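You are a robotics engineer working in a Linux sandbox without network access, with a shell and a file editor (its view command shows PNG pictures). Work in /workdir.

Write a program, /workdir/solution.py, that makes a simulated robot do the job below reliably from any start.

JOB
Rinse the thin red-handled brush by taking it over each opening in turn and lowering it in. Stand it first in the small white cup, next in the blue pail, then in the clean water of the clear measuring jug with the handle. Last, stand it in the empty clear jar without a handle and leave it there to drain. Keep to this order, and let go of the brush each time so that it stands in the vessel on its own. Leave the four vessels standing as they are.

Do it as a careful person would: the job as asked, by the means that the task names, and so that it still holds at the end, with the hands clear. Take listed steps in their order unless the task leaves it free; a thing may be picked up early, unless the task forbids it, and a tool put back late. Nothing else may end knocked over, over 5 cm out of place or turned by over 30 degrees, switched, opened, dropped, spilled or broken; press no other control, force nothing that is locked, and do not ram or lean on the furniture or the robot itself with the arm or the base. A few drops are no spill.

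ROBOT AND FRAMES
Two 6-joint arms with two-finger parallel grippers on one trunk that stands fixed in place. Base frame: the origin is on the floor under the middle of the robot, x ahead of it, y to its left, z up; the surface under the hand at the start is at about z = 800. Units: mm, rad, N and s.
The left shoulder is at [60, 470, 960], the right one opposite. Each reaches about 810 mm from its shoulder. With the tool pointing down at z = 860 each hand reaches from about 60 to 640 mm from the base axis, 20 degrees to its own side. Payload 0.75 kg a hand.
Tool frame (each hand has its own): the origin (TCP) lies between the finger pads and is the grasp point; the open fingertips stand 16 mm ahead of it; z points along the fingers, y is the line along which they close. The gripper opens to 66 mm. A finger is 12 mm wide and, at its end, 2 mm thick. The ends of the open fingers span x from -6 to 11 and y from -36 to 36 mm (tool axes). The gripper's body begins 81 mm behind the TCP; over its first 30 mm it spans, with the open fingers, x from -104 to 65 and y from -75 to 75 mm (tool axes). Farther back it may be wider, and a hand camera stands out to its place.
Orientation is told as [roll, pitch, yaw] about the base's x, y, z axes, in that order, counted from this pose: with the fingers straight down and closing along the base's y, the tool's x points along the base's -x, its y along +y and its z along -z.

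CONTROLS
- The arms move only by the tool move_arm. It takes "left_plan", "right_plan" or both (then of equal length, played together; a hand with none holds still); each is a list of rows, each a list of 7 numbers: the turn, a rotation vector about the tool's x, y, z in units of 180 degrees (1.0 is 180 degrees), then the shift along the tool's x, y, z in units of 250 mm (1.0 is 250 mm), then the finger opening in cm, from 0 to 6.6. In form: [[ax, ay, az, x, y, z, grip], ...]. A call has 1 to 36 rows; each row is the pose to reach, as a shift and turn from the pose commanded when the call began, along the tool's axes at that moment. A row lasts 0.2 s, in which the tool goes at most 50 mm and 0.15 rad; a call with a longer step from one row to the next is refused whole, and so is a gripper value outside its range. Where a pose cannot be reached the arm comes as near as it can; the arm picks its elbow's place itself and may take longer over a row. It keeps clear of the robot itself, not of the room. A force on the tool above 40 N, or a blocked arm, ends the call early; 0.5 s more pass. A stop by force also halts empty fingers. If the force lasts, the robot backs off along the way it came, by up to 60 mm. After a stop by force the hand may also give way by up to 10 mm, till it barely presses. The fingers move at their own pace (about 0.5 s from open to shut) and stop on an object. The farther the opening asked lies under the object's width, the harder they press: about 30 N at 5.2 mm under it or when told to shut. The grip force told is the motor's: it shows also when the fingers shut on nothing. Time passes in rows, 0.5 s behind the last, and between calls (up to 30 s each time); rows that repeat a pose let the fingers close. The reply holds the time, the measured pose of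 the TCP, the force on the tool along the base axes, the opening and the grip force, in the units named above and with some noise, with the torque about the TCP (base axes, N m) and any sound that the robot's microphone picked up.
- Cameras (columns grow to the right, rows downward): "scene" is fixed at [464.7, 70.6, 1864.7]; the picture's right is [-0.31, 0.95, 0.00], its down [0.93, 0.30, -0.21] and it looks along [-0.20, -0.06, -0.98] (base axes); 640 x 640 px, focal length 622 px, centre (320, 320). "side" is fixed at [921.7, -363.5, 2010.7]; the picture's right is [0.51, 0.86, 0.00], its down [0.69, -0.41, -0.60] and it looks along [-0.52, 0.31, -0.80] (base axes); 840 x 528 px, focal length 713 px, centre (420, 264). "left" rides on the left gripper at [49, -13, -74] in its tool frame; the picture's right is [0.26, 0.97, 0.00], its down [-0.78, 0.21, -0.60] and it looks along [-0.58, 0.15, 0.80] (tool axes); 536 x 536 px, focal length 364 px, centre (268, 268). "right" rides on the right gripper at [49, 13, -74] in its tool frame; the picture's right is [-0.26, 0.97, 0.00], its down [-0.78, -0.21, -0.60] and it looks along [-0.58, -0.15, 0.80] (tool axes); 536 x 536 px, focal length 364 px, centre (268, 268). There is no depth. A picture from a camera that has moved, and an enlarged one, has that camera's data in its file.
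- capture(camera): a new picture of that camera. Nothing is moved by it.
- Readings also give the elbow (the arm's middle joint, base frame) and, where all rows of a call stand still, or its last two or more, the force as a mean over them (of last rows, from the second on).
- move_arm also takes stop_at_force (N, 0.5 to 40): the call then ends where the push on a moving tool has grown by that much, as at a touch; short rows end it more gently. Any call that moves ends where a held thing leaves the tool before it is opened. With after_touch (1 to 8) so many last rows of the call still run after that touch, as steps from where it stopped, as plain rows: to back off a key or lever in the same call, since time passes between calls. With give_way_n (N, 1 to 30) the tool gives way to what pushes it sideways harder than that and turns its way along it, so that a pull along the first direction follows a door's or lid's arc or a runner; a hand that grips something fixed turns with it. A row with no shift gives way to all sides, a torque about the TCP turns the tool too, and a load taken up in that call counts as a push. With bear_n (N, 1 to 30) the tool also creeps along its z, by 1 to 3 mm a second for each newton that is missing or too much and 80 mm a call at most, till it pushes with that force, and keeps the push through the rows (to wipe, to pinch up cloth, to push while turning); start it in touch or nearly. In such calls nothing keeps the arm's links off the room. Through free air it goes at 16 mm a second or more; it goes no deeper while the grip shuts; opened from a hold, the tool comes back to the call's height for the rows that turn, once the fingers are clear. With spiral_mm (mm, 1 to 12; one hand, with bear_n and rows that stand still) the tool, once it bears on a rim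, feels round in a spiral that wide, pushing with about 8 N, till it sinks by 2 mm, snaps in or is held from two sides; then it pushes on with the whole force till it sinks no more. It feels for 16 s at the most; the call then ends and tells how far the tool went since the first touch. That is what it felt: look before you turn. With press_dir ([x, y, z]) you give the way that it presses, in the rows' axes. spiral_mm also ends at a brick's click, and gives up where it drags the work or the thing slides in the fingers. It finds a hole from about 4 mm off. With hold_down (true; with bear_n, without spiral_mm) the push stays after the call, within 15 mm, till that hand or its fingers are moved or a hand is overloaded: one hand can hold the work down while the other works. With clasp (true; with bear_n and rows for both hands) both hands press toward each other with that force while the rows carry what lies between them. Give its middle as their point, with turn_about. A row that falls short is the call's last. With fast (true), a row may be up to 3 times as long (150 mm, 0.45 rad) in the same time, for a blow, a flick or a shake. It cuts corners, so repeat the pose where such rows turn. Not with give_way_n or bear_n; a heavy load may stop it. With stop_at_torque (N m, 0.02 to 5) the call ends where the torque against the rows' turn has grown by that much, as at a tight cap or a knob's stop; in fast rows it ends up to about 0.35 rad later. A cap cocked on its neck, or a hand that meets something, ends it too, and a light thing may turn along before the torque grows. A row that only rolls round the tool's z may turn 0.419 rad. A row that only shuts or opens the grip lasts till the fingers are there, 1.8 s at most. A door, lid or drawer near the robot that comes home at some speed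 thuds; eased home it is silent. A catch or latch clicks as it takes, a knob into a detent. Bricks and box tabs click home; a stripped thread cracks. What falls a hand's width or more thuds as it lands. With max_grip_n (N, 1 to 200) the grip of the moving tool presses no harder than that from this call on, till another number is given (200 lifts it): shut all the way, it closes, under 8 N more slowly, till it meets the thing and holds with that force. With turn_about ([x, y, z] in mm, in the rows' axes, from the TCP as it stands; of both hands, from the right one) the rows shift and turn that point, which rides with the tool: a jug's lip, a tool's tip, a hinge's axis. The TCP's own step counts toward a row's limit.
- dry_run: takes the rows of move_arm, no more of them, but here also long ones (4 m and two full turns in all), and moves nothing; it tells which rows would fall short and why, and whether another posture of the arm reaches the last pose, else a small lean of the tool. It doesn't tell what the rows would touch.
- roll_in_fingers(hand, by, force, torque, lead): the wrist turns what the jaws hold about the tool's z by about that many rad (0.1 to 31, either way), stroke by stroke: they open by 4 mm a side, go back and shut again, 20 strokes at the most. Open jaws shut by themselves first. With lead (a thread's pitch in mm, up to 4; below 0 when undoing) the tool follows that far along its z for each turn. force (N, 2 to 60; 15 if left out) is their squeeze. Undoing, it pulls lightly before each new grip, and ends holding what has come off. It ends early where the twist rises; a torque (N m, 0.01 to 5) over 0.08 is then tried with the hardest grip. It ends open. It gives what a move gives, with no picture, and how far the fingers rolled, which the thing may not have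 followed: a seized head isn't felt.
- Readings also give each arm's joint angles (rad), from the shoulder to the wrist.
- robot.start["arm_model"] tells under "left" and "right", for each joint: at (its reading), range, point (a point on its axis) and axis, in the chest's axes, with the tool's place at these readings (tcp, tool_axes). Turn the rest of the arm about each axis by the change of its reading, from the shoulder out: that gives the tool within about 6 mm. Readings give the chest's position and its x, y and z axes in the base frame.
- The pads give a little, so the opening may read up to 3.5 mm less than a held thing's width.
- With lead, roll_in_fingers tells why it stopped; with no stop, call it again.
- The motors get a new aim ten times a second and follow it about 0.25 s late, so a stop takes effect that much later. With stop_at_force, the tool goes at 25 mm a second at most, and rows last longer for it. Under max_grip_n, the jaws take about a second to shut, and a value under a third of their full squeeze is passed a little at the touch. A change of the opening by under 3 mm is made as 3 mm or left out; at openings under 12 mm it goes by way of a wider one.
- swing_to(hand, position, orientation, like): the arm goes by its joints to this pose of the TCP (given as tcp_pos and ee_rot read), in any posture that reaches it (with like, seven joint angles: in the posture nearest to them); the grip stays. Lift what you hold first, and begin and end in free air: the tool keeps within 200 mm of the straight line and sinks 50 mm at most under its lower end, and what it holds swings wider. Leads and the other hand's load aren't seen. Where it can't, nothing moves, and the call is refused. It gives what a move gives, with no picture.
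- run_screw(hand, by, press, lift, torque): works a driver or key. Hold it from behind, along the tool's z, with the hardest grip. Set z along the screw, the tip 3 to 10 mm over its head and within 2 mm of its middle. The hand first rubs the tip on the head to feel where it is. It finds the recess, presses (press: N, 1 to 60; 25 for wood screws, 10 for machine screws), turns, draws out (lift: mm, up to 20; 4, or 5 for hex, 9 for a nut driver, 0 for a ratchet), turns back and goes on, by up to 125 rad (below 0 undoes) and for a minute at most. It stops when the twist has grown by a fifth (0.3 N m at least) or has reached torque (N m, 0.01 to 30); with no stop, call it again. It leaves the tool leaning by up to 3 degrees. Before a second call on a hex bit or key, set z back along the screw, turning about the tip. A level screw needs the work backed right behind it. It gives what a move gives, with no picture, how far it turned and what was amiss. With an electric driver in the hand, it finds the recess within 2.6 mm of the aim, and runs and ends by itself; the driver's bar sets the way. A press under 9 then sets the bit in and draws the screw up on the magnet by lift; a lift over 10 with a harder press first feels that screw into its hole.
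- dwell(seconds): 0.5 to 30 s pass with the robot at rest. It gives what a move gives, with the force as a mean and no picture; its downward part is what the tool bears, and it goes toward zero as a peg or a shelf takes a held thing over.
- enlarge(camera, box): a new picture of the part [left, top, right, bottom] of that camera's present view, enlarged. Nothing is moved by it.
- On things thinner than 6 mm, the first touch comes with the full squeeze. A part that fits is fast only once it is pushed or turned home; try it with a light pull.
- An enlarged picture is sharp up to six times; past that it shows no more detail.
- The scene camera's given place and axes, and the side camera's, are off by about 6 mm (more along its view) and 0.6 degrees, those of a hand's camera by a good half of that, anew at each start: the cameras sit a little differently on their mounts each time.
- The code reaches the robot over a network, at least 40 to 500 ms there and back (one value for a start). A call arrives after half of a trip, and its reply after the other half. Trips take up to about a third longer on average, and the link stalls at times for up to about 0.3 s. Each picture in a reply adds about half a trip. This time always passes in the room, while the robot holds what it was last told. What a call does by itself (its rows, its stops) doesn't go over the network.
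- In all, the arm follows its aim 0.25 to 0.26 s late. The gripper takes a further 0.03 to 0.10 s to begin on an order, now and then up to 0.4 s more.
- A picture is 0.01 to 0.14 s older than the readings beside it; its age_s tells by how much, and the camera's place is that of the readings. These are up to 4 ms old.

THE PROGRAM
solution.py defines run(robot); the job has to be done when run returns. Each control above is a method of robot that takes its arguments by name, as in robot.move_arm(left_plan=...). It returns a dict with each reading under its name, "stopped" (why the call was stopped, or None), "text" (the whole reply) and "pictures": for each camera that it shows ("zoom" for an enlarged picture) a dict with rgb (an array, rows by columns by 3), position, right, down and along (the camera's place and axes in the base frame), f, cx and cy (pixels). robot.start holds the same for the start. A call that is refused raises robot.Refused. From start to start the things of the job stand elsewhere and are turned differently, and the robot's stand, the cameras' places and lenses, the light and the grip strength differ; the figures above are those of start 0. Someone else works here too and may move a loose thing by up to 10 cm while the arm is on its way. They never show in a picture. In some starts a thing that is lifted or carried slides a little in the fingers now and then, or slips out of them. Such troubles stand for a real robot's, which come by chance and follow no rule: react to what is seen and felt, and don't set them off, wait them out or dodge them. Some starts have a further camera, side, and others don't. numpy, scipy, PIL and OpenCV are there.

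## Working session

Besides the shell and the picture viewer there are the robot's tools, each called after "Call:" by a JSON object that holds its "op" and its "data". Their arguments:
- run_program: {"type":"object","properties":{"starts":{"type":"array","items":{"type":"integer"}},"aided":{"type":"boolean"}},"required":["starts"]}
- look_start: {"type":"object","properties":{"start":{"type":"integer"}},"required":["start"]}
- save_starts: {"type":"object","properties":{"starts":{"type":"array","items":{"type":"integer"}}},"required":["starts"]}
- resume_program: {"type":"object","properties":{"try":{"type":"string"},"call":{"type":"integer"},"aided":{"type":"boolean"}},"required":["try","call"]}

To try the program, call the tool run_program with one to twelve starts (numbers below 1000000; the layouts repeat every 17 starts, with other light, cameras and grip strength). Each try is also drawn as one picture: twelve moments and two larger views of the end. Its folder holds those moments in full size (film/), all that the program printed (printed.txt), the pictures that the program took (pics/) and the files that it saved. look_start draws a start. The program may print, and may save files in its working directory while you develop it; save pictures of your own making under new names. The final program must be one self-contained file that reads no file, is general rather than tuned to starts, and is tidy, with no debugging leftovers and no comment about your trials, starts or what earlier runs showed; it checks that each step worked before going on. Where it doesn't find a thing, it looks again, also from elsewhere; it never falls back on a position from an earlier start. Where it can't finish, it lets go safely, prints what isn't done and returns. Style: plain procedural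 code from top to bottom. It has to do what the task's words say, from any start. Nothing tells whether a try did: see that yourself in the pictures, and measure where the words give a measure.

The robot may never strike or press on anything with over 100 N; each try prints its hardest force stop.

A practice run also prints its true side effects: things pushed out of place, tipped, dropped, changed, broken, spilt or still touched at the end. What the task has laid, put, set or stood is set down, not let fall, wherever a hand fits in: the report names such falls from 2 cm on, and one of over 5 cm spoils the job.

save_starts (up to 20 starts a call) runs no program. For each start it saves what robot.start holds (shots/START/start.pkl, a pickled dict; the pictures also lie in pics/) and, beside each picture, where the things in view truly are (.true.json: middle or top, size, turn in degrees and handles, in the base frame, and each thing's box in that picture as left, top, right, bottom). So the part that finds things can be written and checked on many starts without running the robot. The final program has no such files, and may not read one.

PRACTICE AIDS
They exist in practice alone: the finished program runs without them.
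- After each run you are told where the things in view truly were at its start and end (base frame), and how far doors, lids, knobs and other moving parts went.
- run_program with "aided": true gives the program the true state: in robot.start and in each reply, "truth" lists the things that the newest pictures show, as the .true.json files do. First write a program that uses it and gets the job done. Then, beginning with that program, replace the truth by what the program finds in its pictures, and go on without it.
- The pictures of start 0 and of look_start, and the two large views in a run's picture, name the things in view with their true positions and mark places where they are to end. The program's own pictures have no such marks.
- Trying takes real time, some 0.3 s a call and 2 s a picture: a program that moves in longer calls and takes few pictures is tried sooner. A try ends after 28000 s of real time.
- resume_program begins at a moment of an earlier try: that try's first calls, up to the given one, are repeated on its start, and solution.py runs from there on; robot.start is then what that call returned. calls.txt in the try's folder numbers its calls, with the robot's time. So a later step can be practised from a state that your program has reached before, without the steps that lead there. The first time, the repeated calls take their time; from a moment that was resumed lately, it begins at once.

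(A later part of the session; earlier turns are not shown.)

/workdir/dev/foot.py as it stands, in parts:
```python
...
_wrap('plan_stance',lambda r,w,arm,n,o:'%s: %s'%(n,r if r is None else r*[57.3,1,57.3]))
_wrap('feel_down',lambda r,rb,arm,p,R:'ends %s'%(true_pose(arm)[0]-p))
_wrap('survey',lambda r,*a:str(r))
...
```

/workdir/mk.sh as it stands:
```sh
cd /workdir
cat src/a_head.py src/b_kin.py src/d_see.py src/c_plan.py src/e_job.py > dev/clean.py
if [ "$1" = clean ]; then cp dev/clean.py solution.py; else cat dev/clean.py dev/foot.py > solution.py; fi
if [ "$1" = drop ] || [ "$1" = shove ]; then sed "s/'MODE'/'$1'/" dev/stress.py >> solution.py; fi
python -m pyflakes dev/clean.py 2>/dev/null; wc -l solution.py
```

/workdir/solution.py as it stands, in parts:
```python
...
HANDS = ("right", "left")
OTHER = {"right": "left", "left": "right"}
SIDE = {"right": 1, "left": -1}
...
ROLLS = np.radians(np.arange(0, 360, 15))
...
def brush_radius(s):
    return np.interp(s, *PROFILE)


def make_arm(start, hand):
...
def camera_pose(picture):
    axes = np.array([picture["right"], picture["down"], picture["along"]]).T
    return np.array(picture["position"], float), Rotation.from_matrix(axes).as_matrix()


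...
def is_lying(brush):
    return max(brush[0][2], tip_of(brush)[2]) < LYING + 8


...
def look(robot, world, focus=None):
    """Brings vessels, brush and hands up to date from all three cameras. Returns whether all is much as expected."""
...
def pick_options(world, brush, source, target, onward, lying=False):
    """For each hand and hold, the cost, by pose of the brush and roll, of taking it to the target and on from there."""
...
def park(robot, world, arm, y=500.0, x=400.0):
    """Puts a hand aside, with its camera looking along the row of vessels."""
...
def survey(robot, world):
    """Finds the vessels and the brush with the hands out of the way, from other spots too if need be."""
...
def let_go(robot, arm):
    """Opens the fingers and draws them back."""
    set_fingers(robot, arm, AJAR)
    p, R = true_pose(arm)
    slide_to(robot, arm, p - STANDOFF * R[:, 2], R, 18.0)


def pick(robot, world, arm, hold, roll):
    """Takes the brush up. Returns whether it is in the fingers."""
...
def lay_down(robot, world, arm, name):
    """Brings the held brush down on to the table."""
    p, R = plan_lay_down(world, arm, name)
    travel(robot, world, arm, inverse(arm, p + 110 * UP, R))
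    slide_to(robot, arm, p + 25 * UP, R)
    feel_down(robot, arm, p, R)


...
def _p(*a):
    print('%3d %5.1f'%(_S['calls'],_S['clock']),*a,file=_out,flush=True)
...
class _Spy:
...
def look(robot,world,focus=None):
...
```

```bash
cd /workdir; cat > dev/picks.py <<'EOF'


# ======== dev: repeated picks of the lying brush with forced pinches
def _picks(robot):
    rng=np.random.default_rng(int(abs(robot.start['left_tcp_pos'][0])*10+abs(robot.start['right_tcp_pos'][2])*1000))
    world = dict(places={}, seen=[], gone=[], brush=None, scene=camera_pose(robot.start["pictures"]["scene"]),
                 arms={hand: make_arm(robot.start, hand) for hand in HANDS})
    for k in range(9):
        if not survey(robot,world) or not is_lying(world['brush']): _p('HARNESS not lying'); return
        opts=pick_options(world,world['brush'],None,None,0,True); want=[1,2,2][k%3]; ends=k%2
        cand=[]
        for cost,arm,hold in opts:
            s=(np.array([3,0,15])-hold[0])@hold[1]
            for j in np.flatnonzero(np.isfinite(cost)):
                r=round(np.degrees(abs(np.arcsin(np.sin(ROLLS[j]))))/15)
                if r==want and (s<15 or s>150)==ends: cand.append((arm,hold,ROLLS[j],s,r))
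        if not cand: continue
        arm,hold,roll,s,r=cand[rng.integers(len(cand))]
        park(robot, world, world["arms"][OTHER[arm["name"]]], np.clip(SIDE[arm["name"]]*world["brush"][0][1] + 480, 300, 550))
        ok=look(robot,world) and pick(robot,world,arm,hold,roll)
        msg='HARNESS PICK %s station %.0f angle %.0f side %d -> %s'%(arm['name'],s,np.degrees(np.arctan2(hold[1][0],hold[1][2])),15*r,ok)
        if ok:
            h=arm['held']; msg+=' width %.1f of %.1f depth %.1f angle %.0f'%(arm['width'],2*brush_radius(s),(h[0]+s*h[1])[2],np.degrees(np.arctan2(h[1][0],h[1][2])))
            lay_down(robot,world,arm,'cup' if arm['name']=='right' else 'jug'); msg+=' kept %s'%(arm['held'] is not None); let_go(robot,arm)
        _p(msg); print(msg)
def run(robot):
    try: _picks(_Spy(robot))
    except Exception: _p(traceback.format_exc()); raise
EOF
sh mk.sh; cat dev/picks.py >> solution.py
```

```text
1280 solution.py
```

Call:
{"op": "run_program", "data": {"starts": [4046,4047,4048,4049], "aided": true}}

```text
start 4046: the program crashed; ended at 65 s after 36 calls; force stops 0; side effects: none; picture: runs/019_start4046/film.png
truly, at the start (base frame, mm): red round brush middle [350.0, -220.0, 805.0], turned 90.0 degrees; mixing cup middle [434.0, -233.0, 836.0], turned 59.0 degrees; water pail middle [468.0, -50.0, 856.0], turned 90.0 degrees; measuring jug middle [480.0, 165.0, 872.0], turned 90.0 degrees; clear water jar middle [310.0, 169.0, 885.0], turned 101.0 degrees; pail's wire loop middle [372.0, -55.0, 898.0], turned to -0.0 degrees (shut 0.0, open 85.0)
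truly, at the end (base frame, mm): red round brush middle [350.0, -220.0, 805.0], turned 90.0 degrees; mixing cup middle [434.0, -233.0, 836.0], turned 59.0 degrees; water pail middle [468.0, -50.0, 856.0], turned 90.0 degrees; measuring jug middle [480.0, 165.0, 872.0], turned 90.0 degrees; clear water jar middle [310.0, 169.0, 885.0], turned 101.0 degrees; pail's wire loop middle [372.0, -55.0, 898.0], turned to -0.0 degrees (shut 0.0, open 85.0)
truly, parts that move: pail's wire loop turns from 0 (shut) to 85 (open) degrees: -0 at the start, -0 to -0 on the way, -0 at the end; dryer switch slides from 0 (shut) to 13 (open) mm: 0 at the start, 0 to 0 on the way, 0 at the end
Traceback (most recent call last):
  File "solution.py", line 1307, in run
    try: _picks(_Spy(robot))
         ~~~~~~^^^^^^^^^^^^^
  File "solution.py", line 1300, in _picks
    ok=look(robot,world) and pick(robot,world,arm,hold,roll)
                             ~~~~^^^^^^^^^^^^^^^^^^^^^^^^^^^
  File "solution.py", line 1077, in pick
    there = set_fingers(robot, arm, CLOSING) and feel_down(robot, arm, p, R, -2.0)
                                                 ~~~~~~~~~^^^^^^^^^^^^^^^^^^^^^^^^
  File "solution.py", line 1263, in g
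    t0=time.process_time(); r=f(*a,**k); m=show(r,*a,**k)
                                           ~~~~^^^^^^^^^^
TypeError: <lambda>() takes 5 positional arguments but 6 were given

start 4047: the program crashed; ended at 72 s after 36 calls; force stops 0; side effects: none; picture: runs/019_start4047/film.png
truly, at the start (base frame, mm): red round brush middle [300.0, -120.0, 805.0], turned 90.0 degrees; mixing cup middle [434.0, -262.0, 836.0], turned 173.0 degrees; water pail middle [418.0, 50.0, 856.0], turned 90.0 degrees; measuring jug middle [419.0, 304.0, 872.0], turned 111.0 degrees; clear water jar middle [259.0, 243.0, 885.0], turned -5.0 degrees; pail's wire loop middle [322.0, 45.0, 898.0], turned to -0.0 degrees (shut 0.0, open 85.0)
truly, at the end (base frame, mm): red round brush middle [300.0, -120.0, 805.0], turned 90.0 degrees; mixing cup middle [434.0, -262.0, 836.0], turned 173.0 degrees; water pail middle [418.0, 50.0, 856.0], turned 90.0 degrees; measuring jug middle [419.0, 304.0, 872.0], turned 111.0 degrees; clear water jar middle [259.0, 243.0, 885.0], turned -5.0 degrees; pail's wire loop middle [322.0, 45.0, 898.0], turned to -0.0 degrees (shut 0.0, open 85.0)
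truly, parts that move: pail's wire loop turns from 0 (shut) to 85 (open) degrees: -0 at the start, -0 to -0 on the way, -0 at the end
Traceback (most recent call last):
  File "solution.py", line 1307, in run
    try: _picks(_Spy(robot))
         ~~~~~~^^^^^^^^^^^^^
  File "solution.py", line 1300, in _picks
    ok=look(robot,world) and pick(robot,world,arm,hold,roll)
                             ~~~~^^^^^^^^^^^^^^^^^^^^^^^^^^^
  File "solution.py", line 1077, in pick
    there = set_fingers(robot, arm, CLOSING) and feel_down(robot, arm, p, R, -2.0)
                                                 ~~~~~~~~~^^^^^^^^^^^^^^^^^^^^^^^^
  File "solution.py", line 1263, in g
    t0=time.process_time(); r=f(*a,**k); m=show(r,*a,**k)
                                           ~~~~^^^^^^^^^^
TypeError: <lambda>() takes 5 positional arguments but 6 were given

start 4048: the program crashed; ended at 66 s after 35 calls; force stops 0; side effects: none; picture: runs/019_start4048/film.png
truly, at the start (base frame, mm): red round brush middle [300.0, -220.0, 805.0], turned 90.0 degrees; mixing cup middle [396.0, -194.0, 836.0], turned 15.0 degrees; water pail middle [409.0, -36.0, 856.0], turned -179.0 degrees; measuring jug middle [430.0, 165.0, 872.0], turned 90.0 degrees; clear water jar middle [275.0, 113.0, 885.0], turned -3.0 degrees; pail's wire loop middle [416.0, -132.0, 898.0], turned to -0.0 degrees (shut 0.0, open 85.0)
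truly, at the end (base frame, mm): red round brush middle [300.0, -220.0, 805.0], turned 90.0 degrees; mixing cup middle [396.0, -194.0, 836.0], turned 15.0 degrees; water pail middle [409.0, -36.0, 856.0], turned -179.0 degrees; measuring jug middle [430.0, 165.0, 872.0], turned 90.0 degrees; clear water jar middle [275.0, 113.0, 885.0], turned -3.0 degrees; pail's wire loop middle [416.0, -132.0, 898.0], turned to -0.0 degrees (shut 0.0, open 85.0)
truly, parts that move: pail's wire loop turns from 0 (shut) to 85 (open) degrees: -0 at the start, -0 to -0 on the way, -0 at the end
Traceback (most recent call last):
  File "solution.py", line 1307, in run
    try: _picks(_Spy(robot))
         ~~~~~~^^^^^^^^^^^^^
  File "solution.py", line 1300, in _picks
    ok=look(robot,world) and pick(robot,world,arm,hold,roll)
                             ~~~~^^^^^^^^^^^^^^^^^^^^^^^^^^^
  File "solution.py", line 1077, in pick
    there = set_fingers(robot, arm, CLOSING) and feel_down(robot, arm, p, R, -2.0)
                                                 ~~~~~~~~~^^^^^^^^^^^^^^^^^^^^^^^^
  File "solution.py", line 1263, in g
    t0=time.process_time(); r=f(*a,**k); m=show(r,*a,**k)
                                           ~~~~^^^^^^^^^^
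TypeError: <lambda>() takes 5 positional arguments but 6 were given

start 4049: the program crashed; ended at 70 s after 34 calls; force stops 0; side effects: none; picture: runs/019_start4049/film.png
truly, at the start (base frame, mm): red round brush middle [350.0, -170.0, 805.0], turned 90.0 degrees; mixing cup middle [427.0, -288.0, 836.0], turned 154.0 degrees; water pail middle [468.0, 0.0, 856.0], turned 90.0 degrees; measuring jug middle [418.0, 301.0, 872.0], turned -33.0 degrees; clear water jar middle [330.0, 120.0, 885.0], turned 90.0 degrees; pail's wire loop middle [372.0, -5.0, 898.0], turned to -0.0 degrees (shut 0.0, open 85.0)
truly, at the end (base frame, mm): red round brush middle [350.0, -170.0, 805.0], turned 90.0 degrees; mixing cup middle [427.0, -288.0, 836.0], turned 154.0 degrees; water pail middle [468.0, 0.0, 856.0], turned 90.0 degrees; measuring jug middle [418.0, 301.0, 872.0], turned -33.0 degrees; clear water jar middle [330.0, 120.0, 885.0], turned 90.0 degrees; pail's wire loop middle [372.0, -5.0, 898.0], turned to -0.0 degrees (shut 0.0, open 85.0)
truly, parts that move: pail's wire loop turns from 0 (shut) to 85 (open) degrees: -0 at the start, -0 to -0 on the way, -0 at the end; dryer switch slides from 0 (shut) to 13 (open) mm: 0 at the start, 0 to 0 on the way, 0 at the end
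Traceback (most recent call last):
  File "solution.py", line 1307, in run
    try: _picks(_Spy(robot))
         ~~~~~~^^^^^^^^^^^^^
  File "solution.py", line 1300, in _picks
    ok=look(robot,world) and pick(robot,world,arm,hold,roll)
                             ~~~~^^^^^^^^^^^^^^^^^^^^^^^^^^^
  File "solution.py", line 1077, in pick
    there = set_fingers(robot, arm, CLOSING) and feel_down(robot, arm, p, R, -2.0)
                                                 ~~~~~~~~~^^^^^^^^^^^^^^^^^^^^^^^^
  File "solution.py", line 1263, in g
    t0=time.process_time(); r=f(*a,**k); m=show(r,*a,**k)
                                           ~~~~^^^^^^^^^^
TypeError: <lambda>() takes 5 positional arguments but 6 were given
```

```bash
cd /workdir; sed -i "s/lambda r,rb,arm,p,R:'ends/lambda r,rb,arm,p,R,*a:'ends/" dev/foot.py; sh mk.sh; cat dev/picks.py >> solution.py
```

```text
1280 solution.py
```

Call:
{"op": "run_program", "data": {"starts": [4046,4047,4048,4049], "aided": true}}

```text
start 4046: the program ran to its end; ended at 794 s after 475 calls; force stops 0; side effects: none; picture: runs/020_start4046/film.png
truly, at the start (base frame, mm): red round brush middle [350.0, -220.0, 805.0], turned 90.0 degrees; mixing cup middle [434.0, -233.0, 836.0], turned 59.0 degrees; water pail middle [468.0, -50.0, 856.0], turned 90.0 degrees; measuring jug middle [480.0, 165.0, 872.0], turned 90.0 degrees; clear water jar middle [310.0, 169.0, 885.0], turned 101.0 degrees; pail's wire loop middle [372.0, -55.0, 898.0], turned to -0.0 degrees (shut 0.0, open 85.0)
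truly, at the end (base frame, mm): red round brush middle [451.0, -361.0, 805.0], turned 28.0 degrees; mixing cup middle [434.0, -233.0, 836.0], turned 59.0 degrees; water pail middle [468.0, -50.0, 856.0], turned 90.0 degrees; measuring jug middle [480.0, 165.0, 872.0], turned 90.0 degrees; clear water jar middle [310.0, 169.0, 885.0], turned 101.0 degrees; pail's wire loop middle [372.0, -55.0, 898.0], turned to -0.0 degrees (shut 0.0, open 85.0); hair dryer middle [641.0, -720.0, 835.0], turned 0.0 degrees; hair dryer cord middle [435.0, -775.0, 807.0]
truly, parts that move: pail's wire loop turns from 0 (shut) to 85 (open) degrees: -0 at the start, -0 to -0 on the way, -0 at the end; dryer switch slides from 0 (shut) to 13 (open) mm: 0 at the start, 0 to 0 on the way, 0 at the end
HARNESS PICK right station 20 angle 55 side 15 -> True width 5.7 of 6.2 depth 17.8 angle 56 kept True
HARNESS PICK right station 160 angle 100 side 30 -> False
HARNESS PICK right station 70 angle -55 side 30 -> True width 7.6 of 8.4 depth 19.1 angle -55 kept True
HARNESS PICK right station 9 angle -55 side 15 -> True width 5.0 of 5.6 depth 17.4 angle -55 kept True
HARNESS PICK right station 45 angle -120 side 30 -> True width 6.9 of 7.5 depth 19.5 angle -121 kept True
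HARNESS PICK right station 9 angle -68 side 30 -> True width 4.8 of 5.6 depth 18.5 angle -67 kept True
HARNESS PICK right station 115 angle 55 side 15 -> True width 9.2 of 9.3 depth 17.7 angle 55 kept True
HARNESS PICK right station 160 angle 80 side 30 -> True width 8.1 of 8.2 depth 18.0 angle 79 kept True
HARNESS PICK right station 20 angle -120 side 30 -> True width 6.0 of 6.2 depth 18.4 angle -120 kept True

start 4047: the program ran to its end; ended at 800 s after 436 calls; force stops 0; side effects: none; picture: runs/020_start4047/film.png
truly, at the start (base frame, mm): red round brush middle [300.0, -120.0, 805.0], turned 90.0 degrees; mixing cup middle [434.0, -262.0, 836.0], turned 173.0 degrees; water pail middle [418.0, 50.0, 856.0], turned 90.0 degrees; measuring jug middle [419.0, 304.0, 872.0], turned 111.0 degrees; clear water jar middle [259.0, 243.0, 885.0], turned -5.0 degrees; pail's wire loop middle [322.0, 45.0, 898.0], turned to -0.0 degrees (shut 0.0, open 85.0)
truly, at the end (base frame, mm): red round brush middle [336.0, -304.0, 805.0], turned 118.0 degrees; mixing cup middle [434.0, -262.0, 836.0], turned 173.0 degrees; water pail middle [418.0, 50.0, 856.0], turned 90.0 degrees; measuring jug middle [419.0, 304.0, 872.0], turned 111.0 degrees; clear water jar middle [259.0, 243.0, 885.0], turned -5.0 degrees; hair dryer middle [591.0, -620.0, 835.0], turned 0.0 degrees; hair dryer cord middle [384.0, -675.0, 807.0]; dryer switch middle [553.0, -629.0, 855.0], slid to 0.0 (shut 0.0, open 13.0); pail's wire loop middle [322.0, 45.0, 898.0], turned to -0.0 degrees (shut 0.0, open 85.0); black flat brush middle [771.0, -500.0, 807.0], turned 92.0 degrees; green paint tube middle [750.0, -660.0, 809.0], turned 86.0 degrees
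truly, parts that move: pail's wire loop turns from 0 (shut) to 85 (open) degrees: -0 at the start, -0 to -0 on the way, -0 at the end; dryer switch slides from 0 (shut) to 13 (open) mm: 0 at the start, 0 to 0 on the way, 0 at the end
HARNESS PICK right station 115 angle 55 side 15 -> True width 9.3 of 9.3 depth 18.0 angle 55 kept True
HARNESS PICK right station 178 angle 120 side 30 -> True width 6.1 of 7.7 depth 16.6 angle 119 kept True
HARNESS PICK right station 20 angle -80 side 30 -> True width 5.5 of 6.2 depth 15.4 angle -81 kept True
HARNESS PICK right station 160 angle 100 side 15 -> True width 8.1 of 8.2 depth 12.8 angle 100 kept True
HARNESS PICK right station 95 angle 55 side 30 -> True width 8.4 of 9.3 depth 19.3 angle 55 kept True
HARNESS PICK right station 9 angle -68 side 30 -> True width 4.9 of 5.6 depth 17.7 angle -69 kept True
HARNESS PICK right station 70 angle -55 side 15 -> False
HARNESS PICK right station 9 angle -45 side 30 -> True width 4.9 of 5.6 depth 17.7 angle -44 kept True
HARNESS PICK right station 20 angle -68 side 30 -> True width 5.2 of 6.2 depth 18.1 angle -68 kept False

start 4048: the program ran to its end; ended at 818 s after 472 calls; force stops 0; side effects: none; picture: runs/020_start4048/film.png
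truly, at the start (base frame, mm): red round brush middle [300.0, -220.0, 805.0], turned 90.0 degrees; mixing cup middle [396.0, -194.0, 836.0], turned 15.0 degrees; water pail middle [409.0, -36.0, 856.0], turned -179.0 degrees; measuring jug middle [430.0, 165.0, 872.0], turned 90.0 degrees; clear water jar middle [275.0, 113.0, 885.0], turned -3.0 degrees; pail's wire loop middle [416.0, -132.0, 898.0], turned to -0.0 degrees (shut 0.0, open 85.0)
truly, at the end (base frame, mm): red round brush middle [398.0, -314.0, 805.0], turned 0.0 degrees; mixing cup middle [396.0, -194.0, 836.0], turned 15.0 degrees; water pail middle [409.0, -36.0, 856.0], turned -179.0 degrees; measuring jug middle [430.0, 165.0, 872.0], turned 90.0 degrees; clear water jar middle [275.0, 113.0, 885.0], turned -3.0 degrees; pail's wire loop middle [416.0, -132.0, 898.0], turned to -0.0 degrees (shut 0.0, open 85.0); hair dryer middle [591.0, -720.0, 835.0], turned 0.0 degrees; black flat brush middle [771.0, -600.0, 807.0], turned 92.0 degrees; dryer switch middle [553.0, -729.0, 855.0], slid to 0.0 (shut 0.0, open 13.0)
truly, parts that move: pail's wire loop turns from 0 (shut) to 85 (open) degrees: -0 at the start, -0 to -0 on the way, -0 at the end; dryer switch slides from 0 (shut) to 13 (open) mm: 0 at the start, 0 to 0 on the way, 0 at the end
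HARNESS PICK right station 20 angle 80 side 15 -> False
HARNESS PICK right station 9 angle -55 side 30 -> True width 4.6 of 5.6 depth 17.3 angle -55 kept True
HARNESS PICK right station 45 angle -45 side 30 -> True width 6.8 of 7.5 depth 17.7 angle -45 kept True
HARNESS PICK right station 9 angle 80 side 15 -> True width 5.3 of 5.6 depth 17.4 angle 80 kept True
HARNESS PICK right station 95 angle -120 side 30 -> True width 8.7 of 9.3 depth 19.7 angle -120 kept True
HARNESS PICK right station 160 angle 100 side 30 -> True width 8.4 of 8.2 depth 15.2 angle 101 kept True
HARNESS PICK right station 20 angle 100 side 15 -> True width 6.1 of 6.2 depth 17.5 angle 102 kept True
HARNESS PICK right station 178 angle 68 side 30 -> True width 6.5 of 7.7 depth 18.4 angle 67 kept True
HARNESS PICK right station 140 angle -120 side 30 -> True width 7.6 of 8.7 depth 18.5 angle -119 kept True

start 4049: the program ran to its end; ended at 841 s after 423 calls; force stops 0; side effects: none; picture: runs/020_start4049/film.png
truly, at the start (base frame, mm): red round brush middle [350.0, -170.0, 805.0], turned 90.0 degrees; mixing cup middle [427.0, -288.0, 836.0], turned 154.0 degrees; water pail middle [468.0, 0.0, 856.0], turned 90.0 degrees; measuring jug middle [418.0, 301.0, 872.0], turned -33.0 degrees; clear water jar middle [330.0, 120.0, 885.0], turned 90.0 degrees; pail's wire loop middle [372.0, -5.0, 898.0], turned to -0.0 degrees (shut 0.0, open 85.0)
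truly, at the end (base frame, mm): red round brush middle [368.0, -398.0, 805.0], turned 125.0 degrees; mixing cup middle [427.0, -288.0, 836.0], turned 154.0 degrees; water pail middle [468.0, 0.0, 856.0], turned 90.0 degrees; measuring jug middle [418.0, 301.0, 872.0], turned -33.0 degrees; clear water jar middle [330.0, 120.0, 885.0], turned 90.0 degrees; hair dryer cord middle [434.0, -725.0, 807.0]; hair dryer middle [641.0, -670.0, 835.0], turned 0.0 degrees; dryer switch middle [603.0, -679.0, 855.0], slid to 0.0 (shut 0.0, open 13.0); hair dryer plug middle [320.0, -898.0, 930.0], turned 180.0 degrees; pail's wire loop middle [372.0, -5.0, 898.0], turned to -0.0 degrees (shut 0.0, open 85.0); black flat brush middle [821.0, -550.0, 807.0], turned 92.0 degrees; green paint tube middle [800.0, -710.0, 809.0], turned 86.0 degrees
truly, parts that move: pail's wire loop turns from 0 (shut) to 85 (open) degrees: -0 at the start, -0 to -0 on the way, -0 at the end; dryer switch slides from 0 (shut) to 13 (open) mm: 0 at the start, 0 to 0 on the way, 0 at the end
HARNESS PICK right station 95 angle 80 side 15 -> True width 9.2 of 9.3 depth 17.9 angle 80 kept True
HARNESS PICK right station 178 angle -100 side 30 -> True width 6.5 of 7.7 depth 16.7 angle -99 kept True
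HARNESS PICK right station 140 angle -100 side 30 -> False
HARNESS PICK right station 9 angle -100 side 15 -> True width 5.1 of 5.6 depth 12.8 angle -101 kept True
HARNESS PICK right station 140 angle -120 side 30 -> True width 7.8 of 8.7 depth 17.0 angle -120 kept True
HARNESS PICK right station 160 angle 80 side 30 -> False
HARNESS PICK right station 95 angle -80 side 15 -> True width 9.2 of 9.3 depth 15.8 angle -80 kept True
HARNESS PICK right station 178 angle -45 side 30 -> True width 7.1 of 7.7 depth 15.2 angle -46 kept True
HARNESS PICK right station 20 angle 55 side 30 -> False
```

```bash
cd /workdir; sh mk.sh; for d in runs/020_*; do echo "## $d"; grep -B14 "HARNESS PICK.*-> False\|kept False" $d/log.txt | grep -v " fix \|  tip " | sed 's/sup.*seen/../' | cut -c1-150; done
```

```text
1280 solution.py
## runs/020_start4046
 85 148.3 slide_to True err [-0.2 -0.3 -0.5] 0.1 deg F [10. 12. -5.] 
 85 148.3 feel_down ends [0.8 0.6 8.3] 
 87 151.0 slide_to True err [1.4 1.4 1.1] 0.7 deg F [2. 3. 5.] 
 88 152.5 slide_to True err [0.1 0.6 1.5] 0.3 deg F [-1.  0.  8.] 
 89 153.9 slide_to True err [0.3 0.8 4.2] 0.4 deg F [-8. -6. 12.] 
 90 155.4 slide_to True err [0.  0.1 2. ] 0.0 deg F [ 1.  4. 12.] 
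 90 155.4 feel_down ends [0.3 0.9 3.6] 
 91 156.4 set_fingers right True 7.8 F [ 1.  2. 13.] 
 92 158.2 STOPPED move_arm stopped in row 4 (right hand): the held thing left the tool; the commanded pose is now the measured one | clock: 158.2 left
 92 158.2 slide_to False err [-0.   0.1 -4.8] 0.4 deg F [0. 2. 1.] 
 96 159.3 LOOK 10 True t4.2 .. cup,pail,jug,jar
 98 167.5 slide_to True err [-1.5 -1.1 -3.4] 0.6 deg F [-1. -3. -9.] 
 98 167.5 HARNESS PICK right station 160 angle 100 side 30 -> False
## runs/020_start4047
323 600.8 feel_down ends [ 2.2  1.1 -0.9] 
325 605.6 slide_to True err [-0.7 -0.3  0.6] 0.6 deg F [  2.   2. -10.] 
325 605.6 HARNESS PICK right station 9 angle -68 side 30 -> True width 4.9 of 5.6 depth 17.7 angle -69 kept True
326 611.0 travel right True q [-0.4  0.   1.3  0.5  2.  -1.7] err [-0.2 -2.5 -1. ] margin -6 
328 614.7 travel left True q [ 0.4  0.   1.3 -0.6  2.   1.7] err [ 1.7 -1.8  2.1] margin 143 
332 616.0 LOOK 31 False t2.5 .. cup,pail,jug,jar
332 616.0 survey True t3.1
333 623.1 travel left True q [-0.2 -0.1  1.4 -0.5  1.6  1.2] err [-1.2 -1.1 -0.7] margin 144 
337 624.3 LOOK 32 False t3.1 .. cup,pail,jug,jar
337 624.3 HARNESS PICK right station 70 angle -55 side 15 -> False
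--
425 774.0 plan_lay_down [ 377.8 -375.3  823.4] 
426 781.3 travel right True q [ 0.1  0.1  1.9  0.3  1.3 -2. ] err [1.5 1.2 2. ] margin 20 
427 784.8 slide_to True err [-0.6  0.1  0.8] 0.2 deg F [2. 0. 7.] 
428 786.5 slide_to True err [ 0.2 -0.1  0.4] 0.2 deg F [ 1. -0.  7.] 
429 788.1 slide_to True err [-0.  -0.3  0.5] 0.3 deg F [-1. -0.  6.] 
430 789.6 slide_to True err [-0.  -0.4 -0.1] 0.4 deg F [1. 1. 6.] 
431 791.2 slide_to True err [-0.4 -0.6  0. ] 0.6 deg F [-3. -2.  5.] 
432 792.7 slide_to True err [ 0.4 -0.5  0.6] 0.3 deg F [ 2. -0.  6.] 
433 794.3 slide_to True err [ 0.9 -0.2  3.5] 0.6 deg F [ 1. -1. 15.] 
434 796.1 STOPPED move_arm stopped in row 4 (right hand): the held thing left the tool; the commanded pose is now the measured one | clock: 796.1 left
434 796.1 slide_to False err [-0.1  0.5  2.7] 0.2 deg F [6. 0. 1.] 
434 796.1 feel_down ends [0.8 0.3 4.2] 
436 799.6 slide_to True err [-0.8 -0.3 -1.2] 0.3 deg F [ 1.  2. -9.] 
436 799.6 HARNESS PICK right station 20 angle -68 side 30 -> True width 5.2 of 6.2 depth 18.1 angle -68 kept False
## runs/020_start4048
 32  61.3 slide_to True err [0.7 1.7 5.2] 0.7 deg F [-3. -5. 30.] 
 33  63.0 slide_to True err [-2.1 -1.   0.1] 0.3 deg F [  6.   3. -12.] 
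 33  63.0 feel_down ends [-1.4  0.7  6.3] 
 35  65.6 slide_to True err [0.3 0.6 0. ] 0.5 deg F [-7. -6.  3.] 
 36  67.1 slide_to True err [0.8 0.5 2.8] 0.5 deg F [-7. -9. 22.] 
 37  68.6 slide_to True err [0. 0. 2.] 0.0 deg F [-12. -10.  15.] 
 37  68.6 feel_down ends [0.8 0.5 3.2] 
 38  69.7 set_fingers right True 5.3 F [-9. -5. 10.] 
 39  71.4 STOPPED move_arm stopped in row 3 (right hand): the held thing left the tool; the commanded pose is now the measured one | clock: 71.4 left_
 39  71.4 slide_to False err [ 0.8  0.5 -5. ] 0.7 deg F [-1. -2.  2.] 
 43  72.6 LOOK 5 True t3.2 .. cup,pail,jug,jar
 45  80.1 slide_to True err [-1.6 -0.2 -0.9] 0.5 deg F [  2.   2. -10.] 
 45  80.1 HARNESS PICK right station 20 angle 80 side 15 -> False
## runs/020_start4049
128 261.1 slide_to True err [-0.8  0.2 -0.5] 0.2 deg F [-1. -2.  5.] 
129 262.8 slide_to True err [2.7 0.3 1.1] 0.5 deg F [-11.  -1.   5.] 
130 264.4 slide_to True err [3.1 0.5 1.9] 0.8 deg F [ 6. -4. 14.] 
131 266.1 slide_to True err [3.  0.3 4.7] 1.0 deg F [ 3. -5. 20.] 
132 267.9 slide_to True err [-1.5  0.6  0.1] 0.5 deg F [12. -0. -9.] 
132 267.9 feel_down ends [1.5 0.9 8.8] 
134 270.8 slide_to True err [0.4 1.2 1.2] 0.8 deg F [-9.  1.  4.] 
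135 272.4 slide_to True err [1.3 0.8 0.4] 0.2 deg F [ 4. -2.  9.] 
136 274.1 slide_to True err [1.4 0.8 3.2] 0.3 deg F [-1. -4. 15.] 
137 275.8 slide_to True err [ 0.1 -0.2  1.8] 0.1 deg F [ 0. -7. 17.] 
137 275.8 feel_down ends [1.5 0.6 3.3] 
138 277.1 set_fingers right True 0.0 F [-2. -1.  6.] 
140 282.2 slide_to True err [0.3 0.3 1. ] 0.9 deg F [  0.   2. -11.] 
140 282.2 HARNESS PICK right station 140 angle -100 side 30 -> False
--
270 542.8 slide_to True err [ 0.8 -0.1 -1.4] 0.2 deg F [-11.  -3.   6.] 
271 544.4 slide_to True err [ 0.4  1.  -0.8] 0.4 deg F [3. 0. 6.] 
272 546.0 slide_to True err [0.6 1.  2. ] 0.4 deg F [-5. -2. 12.] 
273 547.7 slide_to True err [1.4 1.1 4.8] 0.9 deg F [-12.  -2.  19.] 
274 549.5 slide_to True err [-0.5 -0.1 -0.2] 0.4 deg F [ 6. -1. -6.] 
274 549.5 feel_down ends [0.9 1.  8.6] 
276 552.7 slide_to True err [-0.5 -0.4 -0.8] 0.5 deg F [-2. -1.  4.] 
277 554.3 slide_to True err [0.6 0.3 1.5] 0.2 deg F [-8.  0. 11.] 
278 556.0 slide_to True err [2.4 0.7 4.4] 0.9 deg F [-2.  0. 12.] 
279 557.6 slide_to True err [1.8 0.9 2.2] 0.6 deg F [-0.  0.  8.] 
279 557.6 feel_down ends [4.2 1.6 4.3] 
280 559.0 set_fingers right True 0.0 F [-1.  0.  2.] 
282 562.8 slide_to True err [-0.2 -0.   0.4] 0.1 deg F [13.  1. -8.] 
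282 562.8 HARNESS PICK right station 160 angle 80 side 30 -> False
--
412 821.3 slide_to True err [ 0.8 -0.2  1.2] 0.4 deg F [10. -6. -8.] 
413 823.2 slide_to True err [0.4 0.4 0.7] 0.3 deg F [-5.  3.  8.] 
414 824.9 slide_to True err [0.6 0.2 3.5] 0.4 deg F [-12.   6.  13.] 
415 826.8 slide_to True err [ 0.7 -0.8  0.9] 0.4 deg F [-1.  0. -9.] 
415 826.8 feel_down ends [ 1.3 -0.6 11.4] 
417 829.9 slide_to True err [ 0.5 -0.4 -0.6] 0.1 deg F [-1. -0.  5.] 
418 831.5 slide_to True err [-0.4 -0.2  0. ] 0.2 deg F [ 1. -1.  6.] 
419 833.2 slide_to True err [-0.3 -0.3  2.8] 0.2 deg F [-4. -1. 13.] 
420 834.8 slide_to True err [0.2 0.  2. ] 0.4 deg F [-16.   5.  13.] 
420 834.8 feel_down ends [-0.1 -0.3  5.4] 
421 836.1 set_fingers right True 0.0 F [-7.  0. 11.] 
423 841.1 slide_to True err [0.8 0.5 0.6] 0.2 deg F [ 1.  2. -9.] 
423 841.1 HARNESS PICK right station 20 angle 55 side 30 -> False
```

```bash
cd /workdir && ls && ls dev runs && cat mk.sh && wc -l src/*.py && awk 'length>130' src/*.py
```

```text
dev
mk.sh
pics
runs
shots
solution.py
src
start0
dev:
003_start0.png
003_start3.png
003_start8.png
F
R
R_base.pkl
R_v2.pkl
a.png
b.png
base.py
brief.py
clean.py
cmp0.py
e1.py
e2.py
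ed.py
err.pkl
ev.py
evid.py
evid.txt
f1.py
f2.py
f3.pkl
f3.py
f4.py
f5.py
fit0.py
foot.py
g1.log
g1.py
g2.log
g2.py
h1.py
h2.py
h3.py
handerr.pkl
held_up.py
j1.py
j2.py
jd.pkl
kin0.py
lib.py
lie.py
lie2.py
lie3.py
lie4.py
lie_a.pkl
lie_b.pkl
ls.py
m1.py
m2.py
moved.py
moved.txt
nudge.py
o1.txt
o2.txt
p1.py
p2.py
p3.py
p4.py
p5.py
picks.py
pinch.py
prof.py
prof2.py
r1
replay.py
rp.log
rp.py
rs.py
rs_a.txt
rs_b.txt
runs.txt
s1.py
s2.py
scan.py
scenes0.png
scenes12.png
scenes6.png
set.txt
sheet.py
show.py
show0.png
show1.png
show2.png
src_v1
src_v2
src_v3
src_v4
src_v5
src_v6
src_v7
stands.py
stress.py
t.png
t1.py
t2.py
t3.py
t4.py
t5.py
t6.py
v3.py
v4.py
widths.py

runs:
002_start0
003_start0
003_start3
003_start8
004_start0
005_start0
006_start0
006_start3
007_start100
007_start101
007_start102
007_start103
007_start104
007_start105
007_start106
007_start107
007_start108
007_start109
007_start110
007_start111
008_start0
009_start1
009_start2
009_start3
009_start4
009_start5
009_start6
009_start7
009_start8
010_start1012
010_start1013
010_start1014
010_start1015
010_start1016
010_start1017
010_start1018
010_start1019
010_start1020
010_start1021
010_start1022
010_start1026
011_start2000
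011_start2001
011_start2002
011_start2003
011_start2004
011_start2005
011_start2006
011_start2007
011_start2008
011_start2009
011_start2010
011_start2011
012_start4000
012_start4001
012_start4002
012_start4003
012_start4004
012_start4005
012_start4006
012_start4007
013_start4008
013_start4009
013_start4010
013_start4011
013_start4012
013_start4013
013_start4014
013_start4015
014_start4001
014_start4003
014_start4016
014_start4017
014_start4018
014_start4019
014_start4020
014_start4021
014_start4022
014_start4023
014_start4024
014_start4025
015_start3000
015_start3001
015_start3002
015_start3003
015_start3004
015_start3005
015_start3006
015_start3007
015_start3008
015_start3009
015_start3010
015_start3011
016_start3012
016_start3013
016_start3014
016_start3015
016_start3016
016_start3017
016_start3018
016_start3019
016_start3020
016_start3021
016_start3022
016_start3023
017_start4026
017_start4027
017_start4028
017_start4029
017_start4030
017_start4031
017_start4032
017_start4033
018_start4034
018_start4035
018_start4036
018_start4037
018_start4038
018_start4039
018_start4040
018_start4041
018_start4042
018_start4043
018_start4044
018_start4045
019_start4046
019_start4047
019_start4048
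019_start4049
020_start4046
020_start4047
020_start4048
020_start4049
cd /workdir
cat src/a_head.py src/b_kin.py src/d_see.py src/c_plan.py src/e_job.py > dev/clean.py
if [ "$1" = clean ]; then cp dev/clean.py solution.py; else cat dev/clean.py dev/foot.py > solution.py; fi
if [ "$1" = drop ] || [ "$1" = shove ]; then sed "s/'MODE'/'$1'/" dev/stress.py >> solution.py; fi
python -m pyflakes dev/clean.py 2>/dev/null; wc -l solution.py
   51 src/a_head.py
  304 src/b_kin.py
  136 src/c_plan.py
  536 src/d_see.py
  159 src/e_job.py
 1186 total
```

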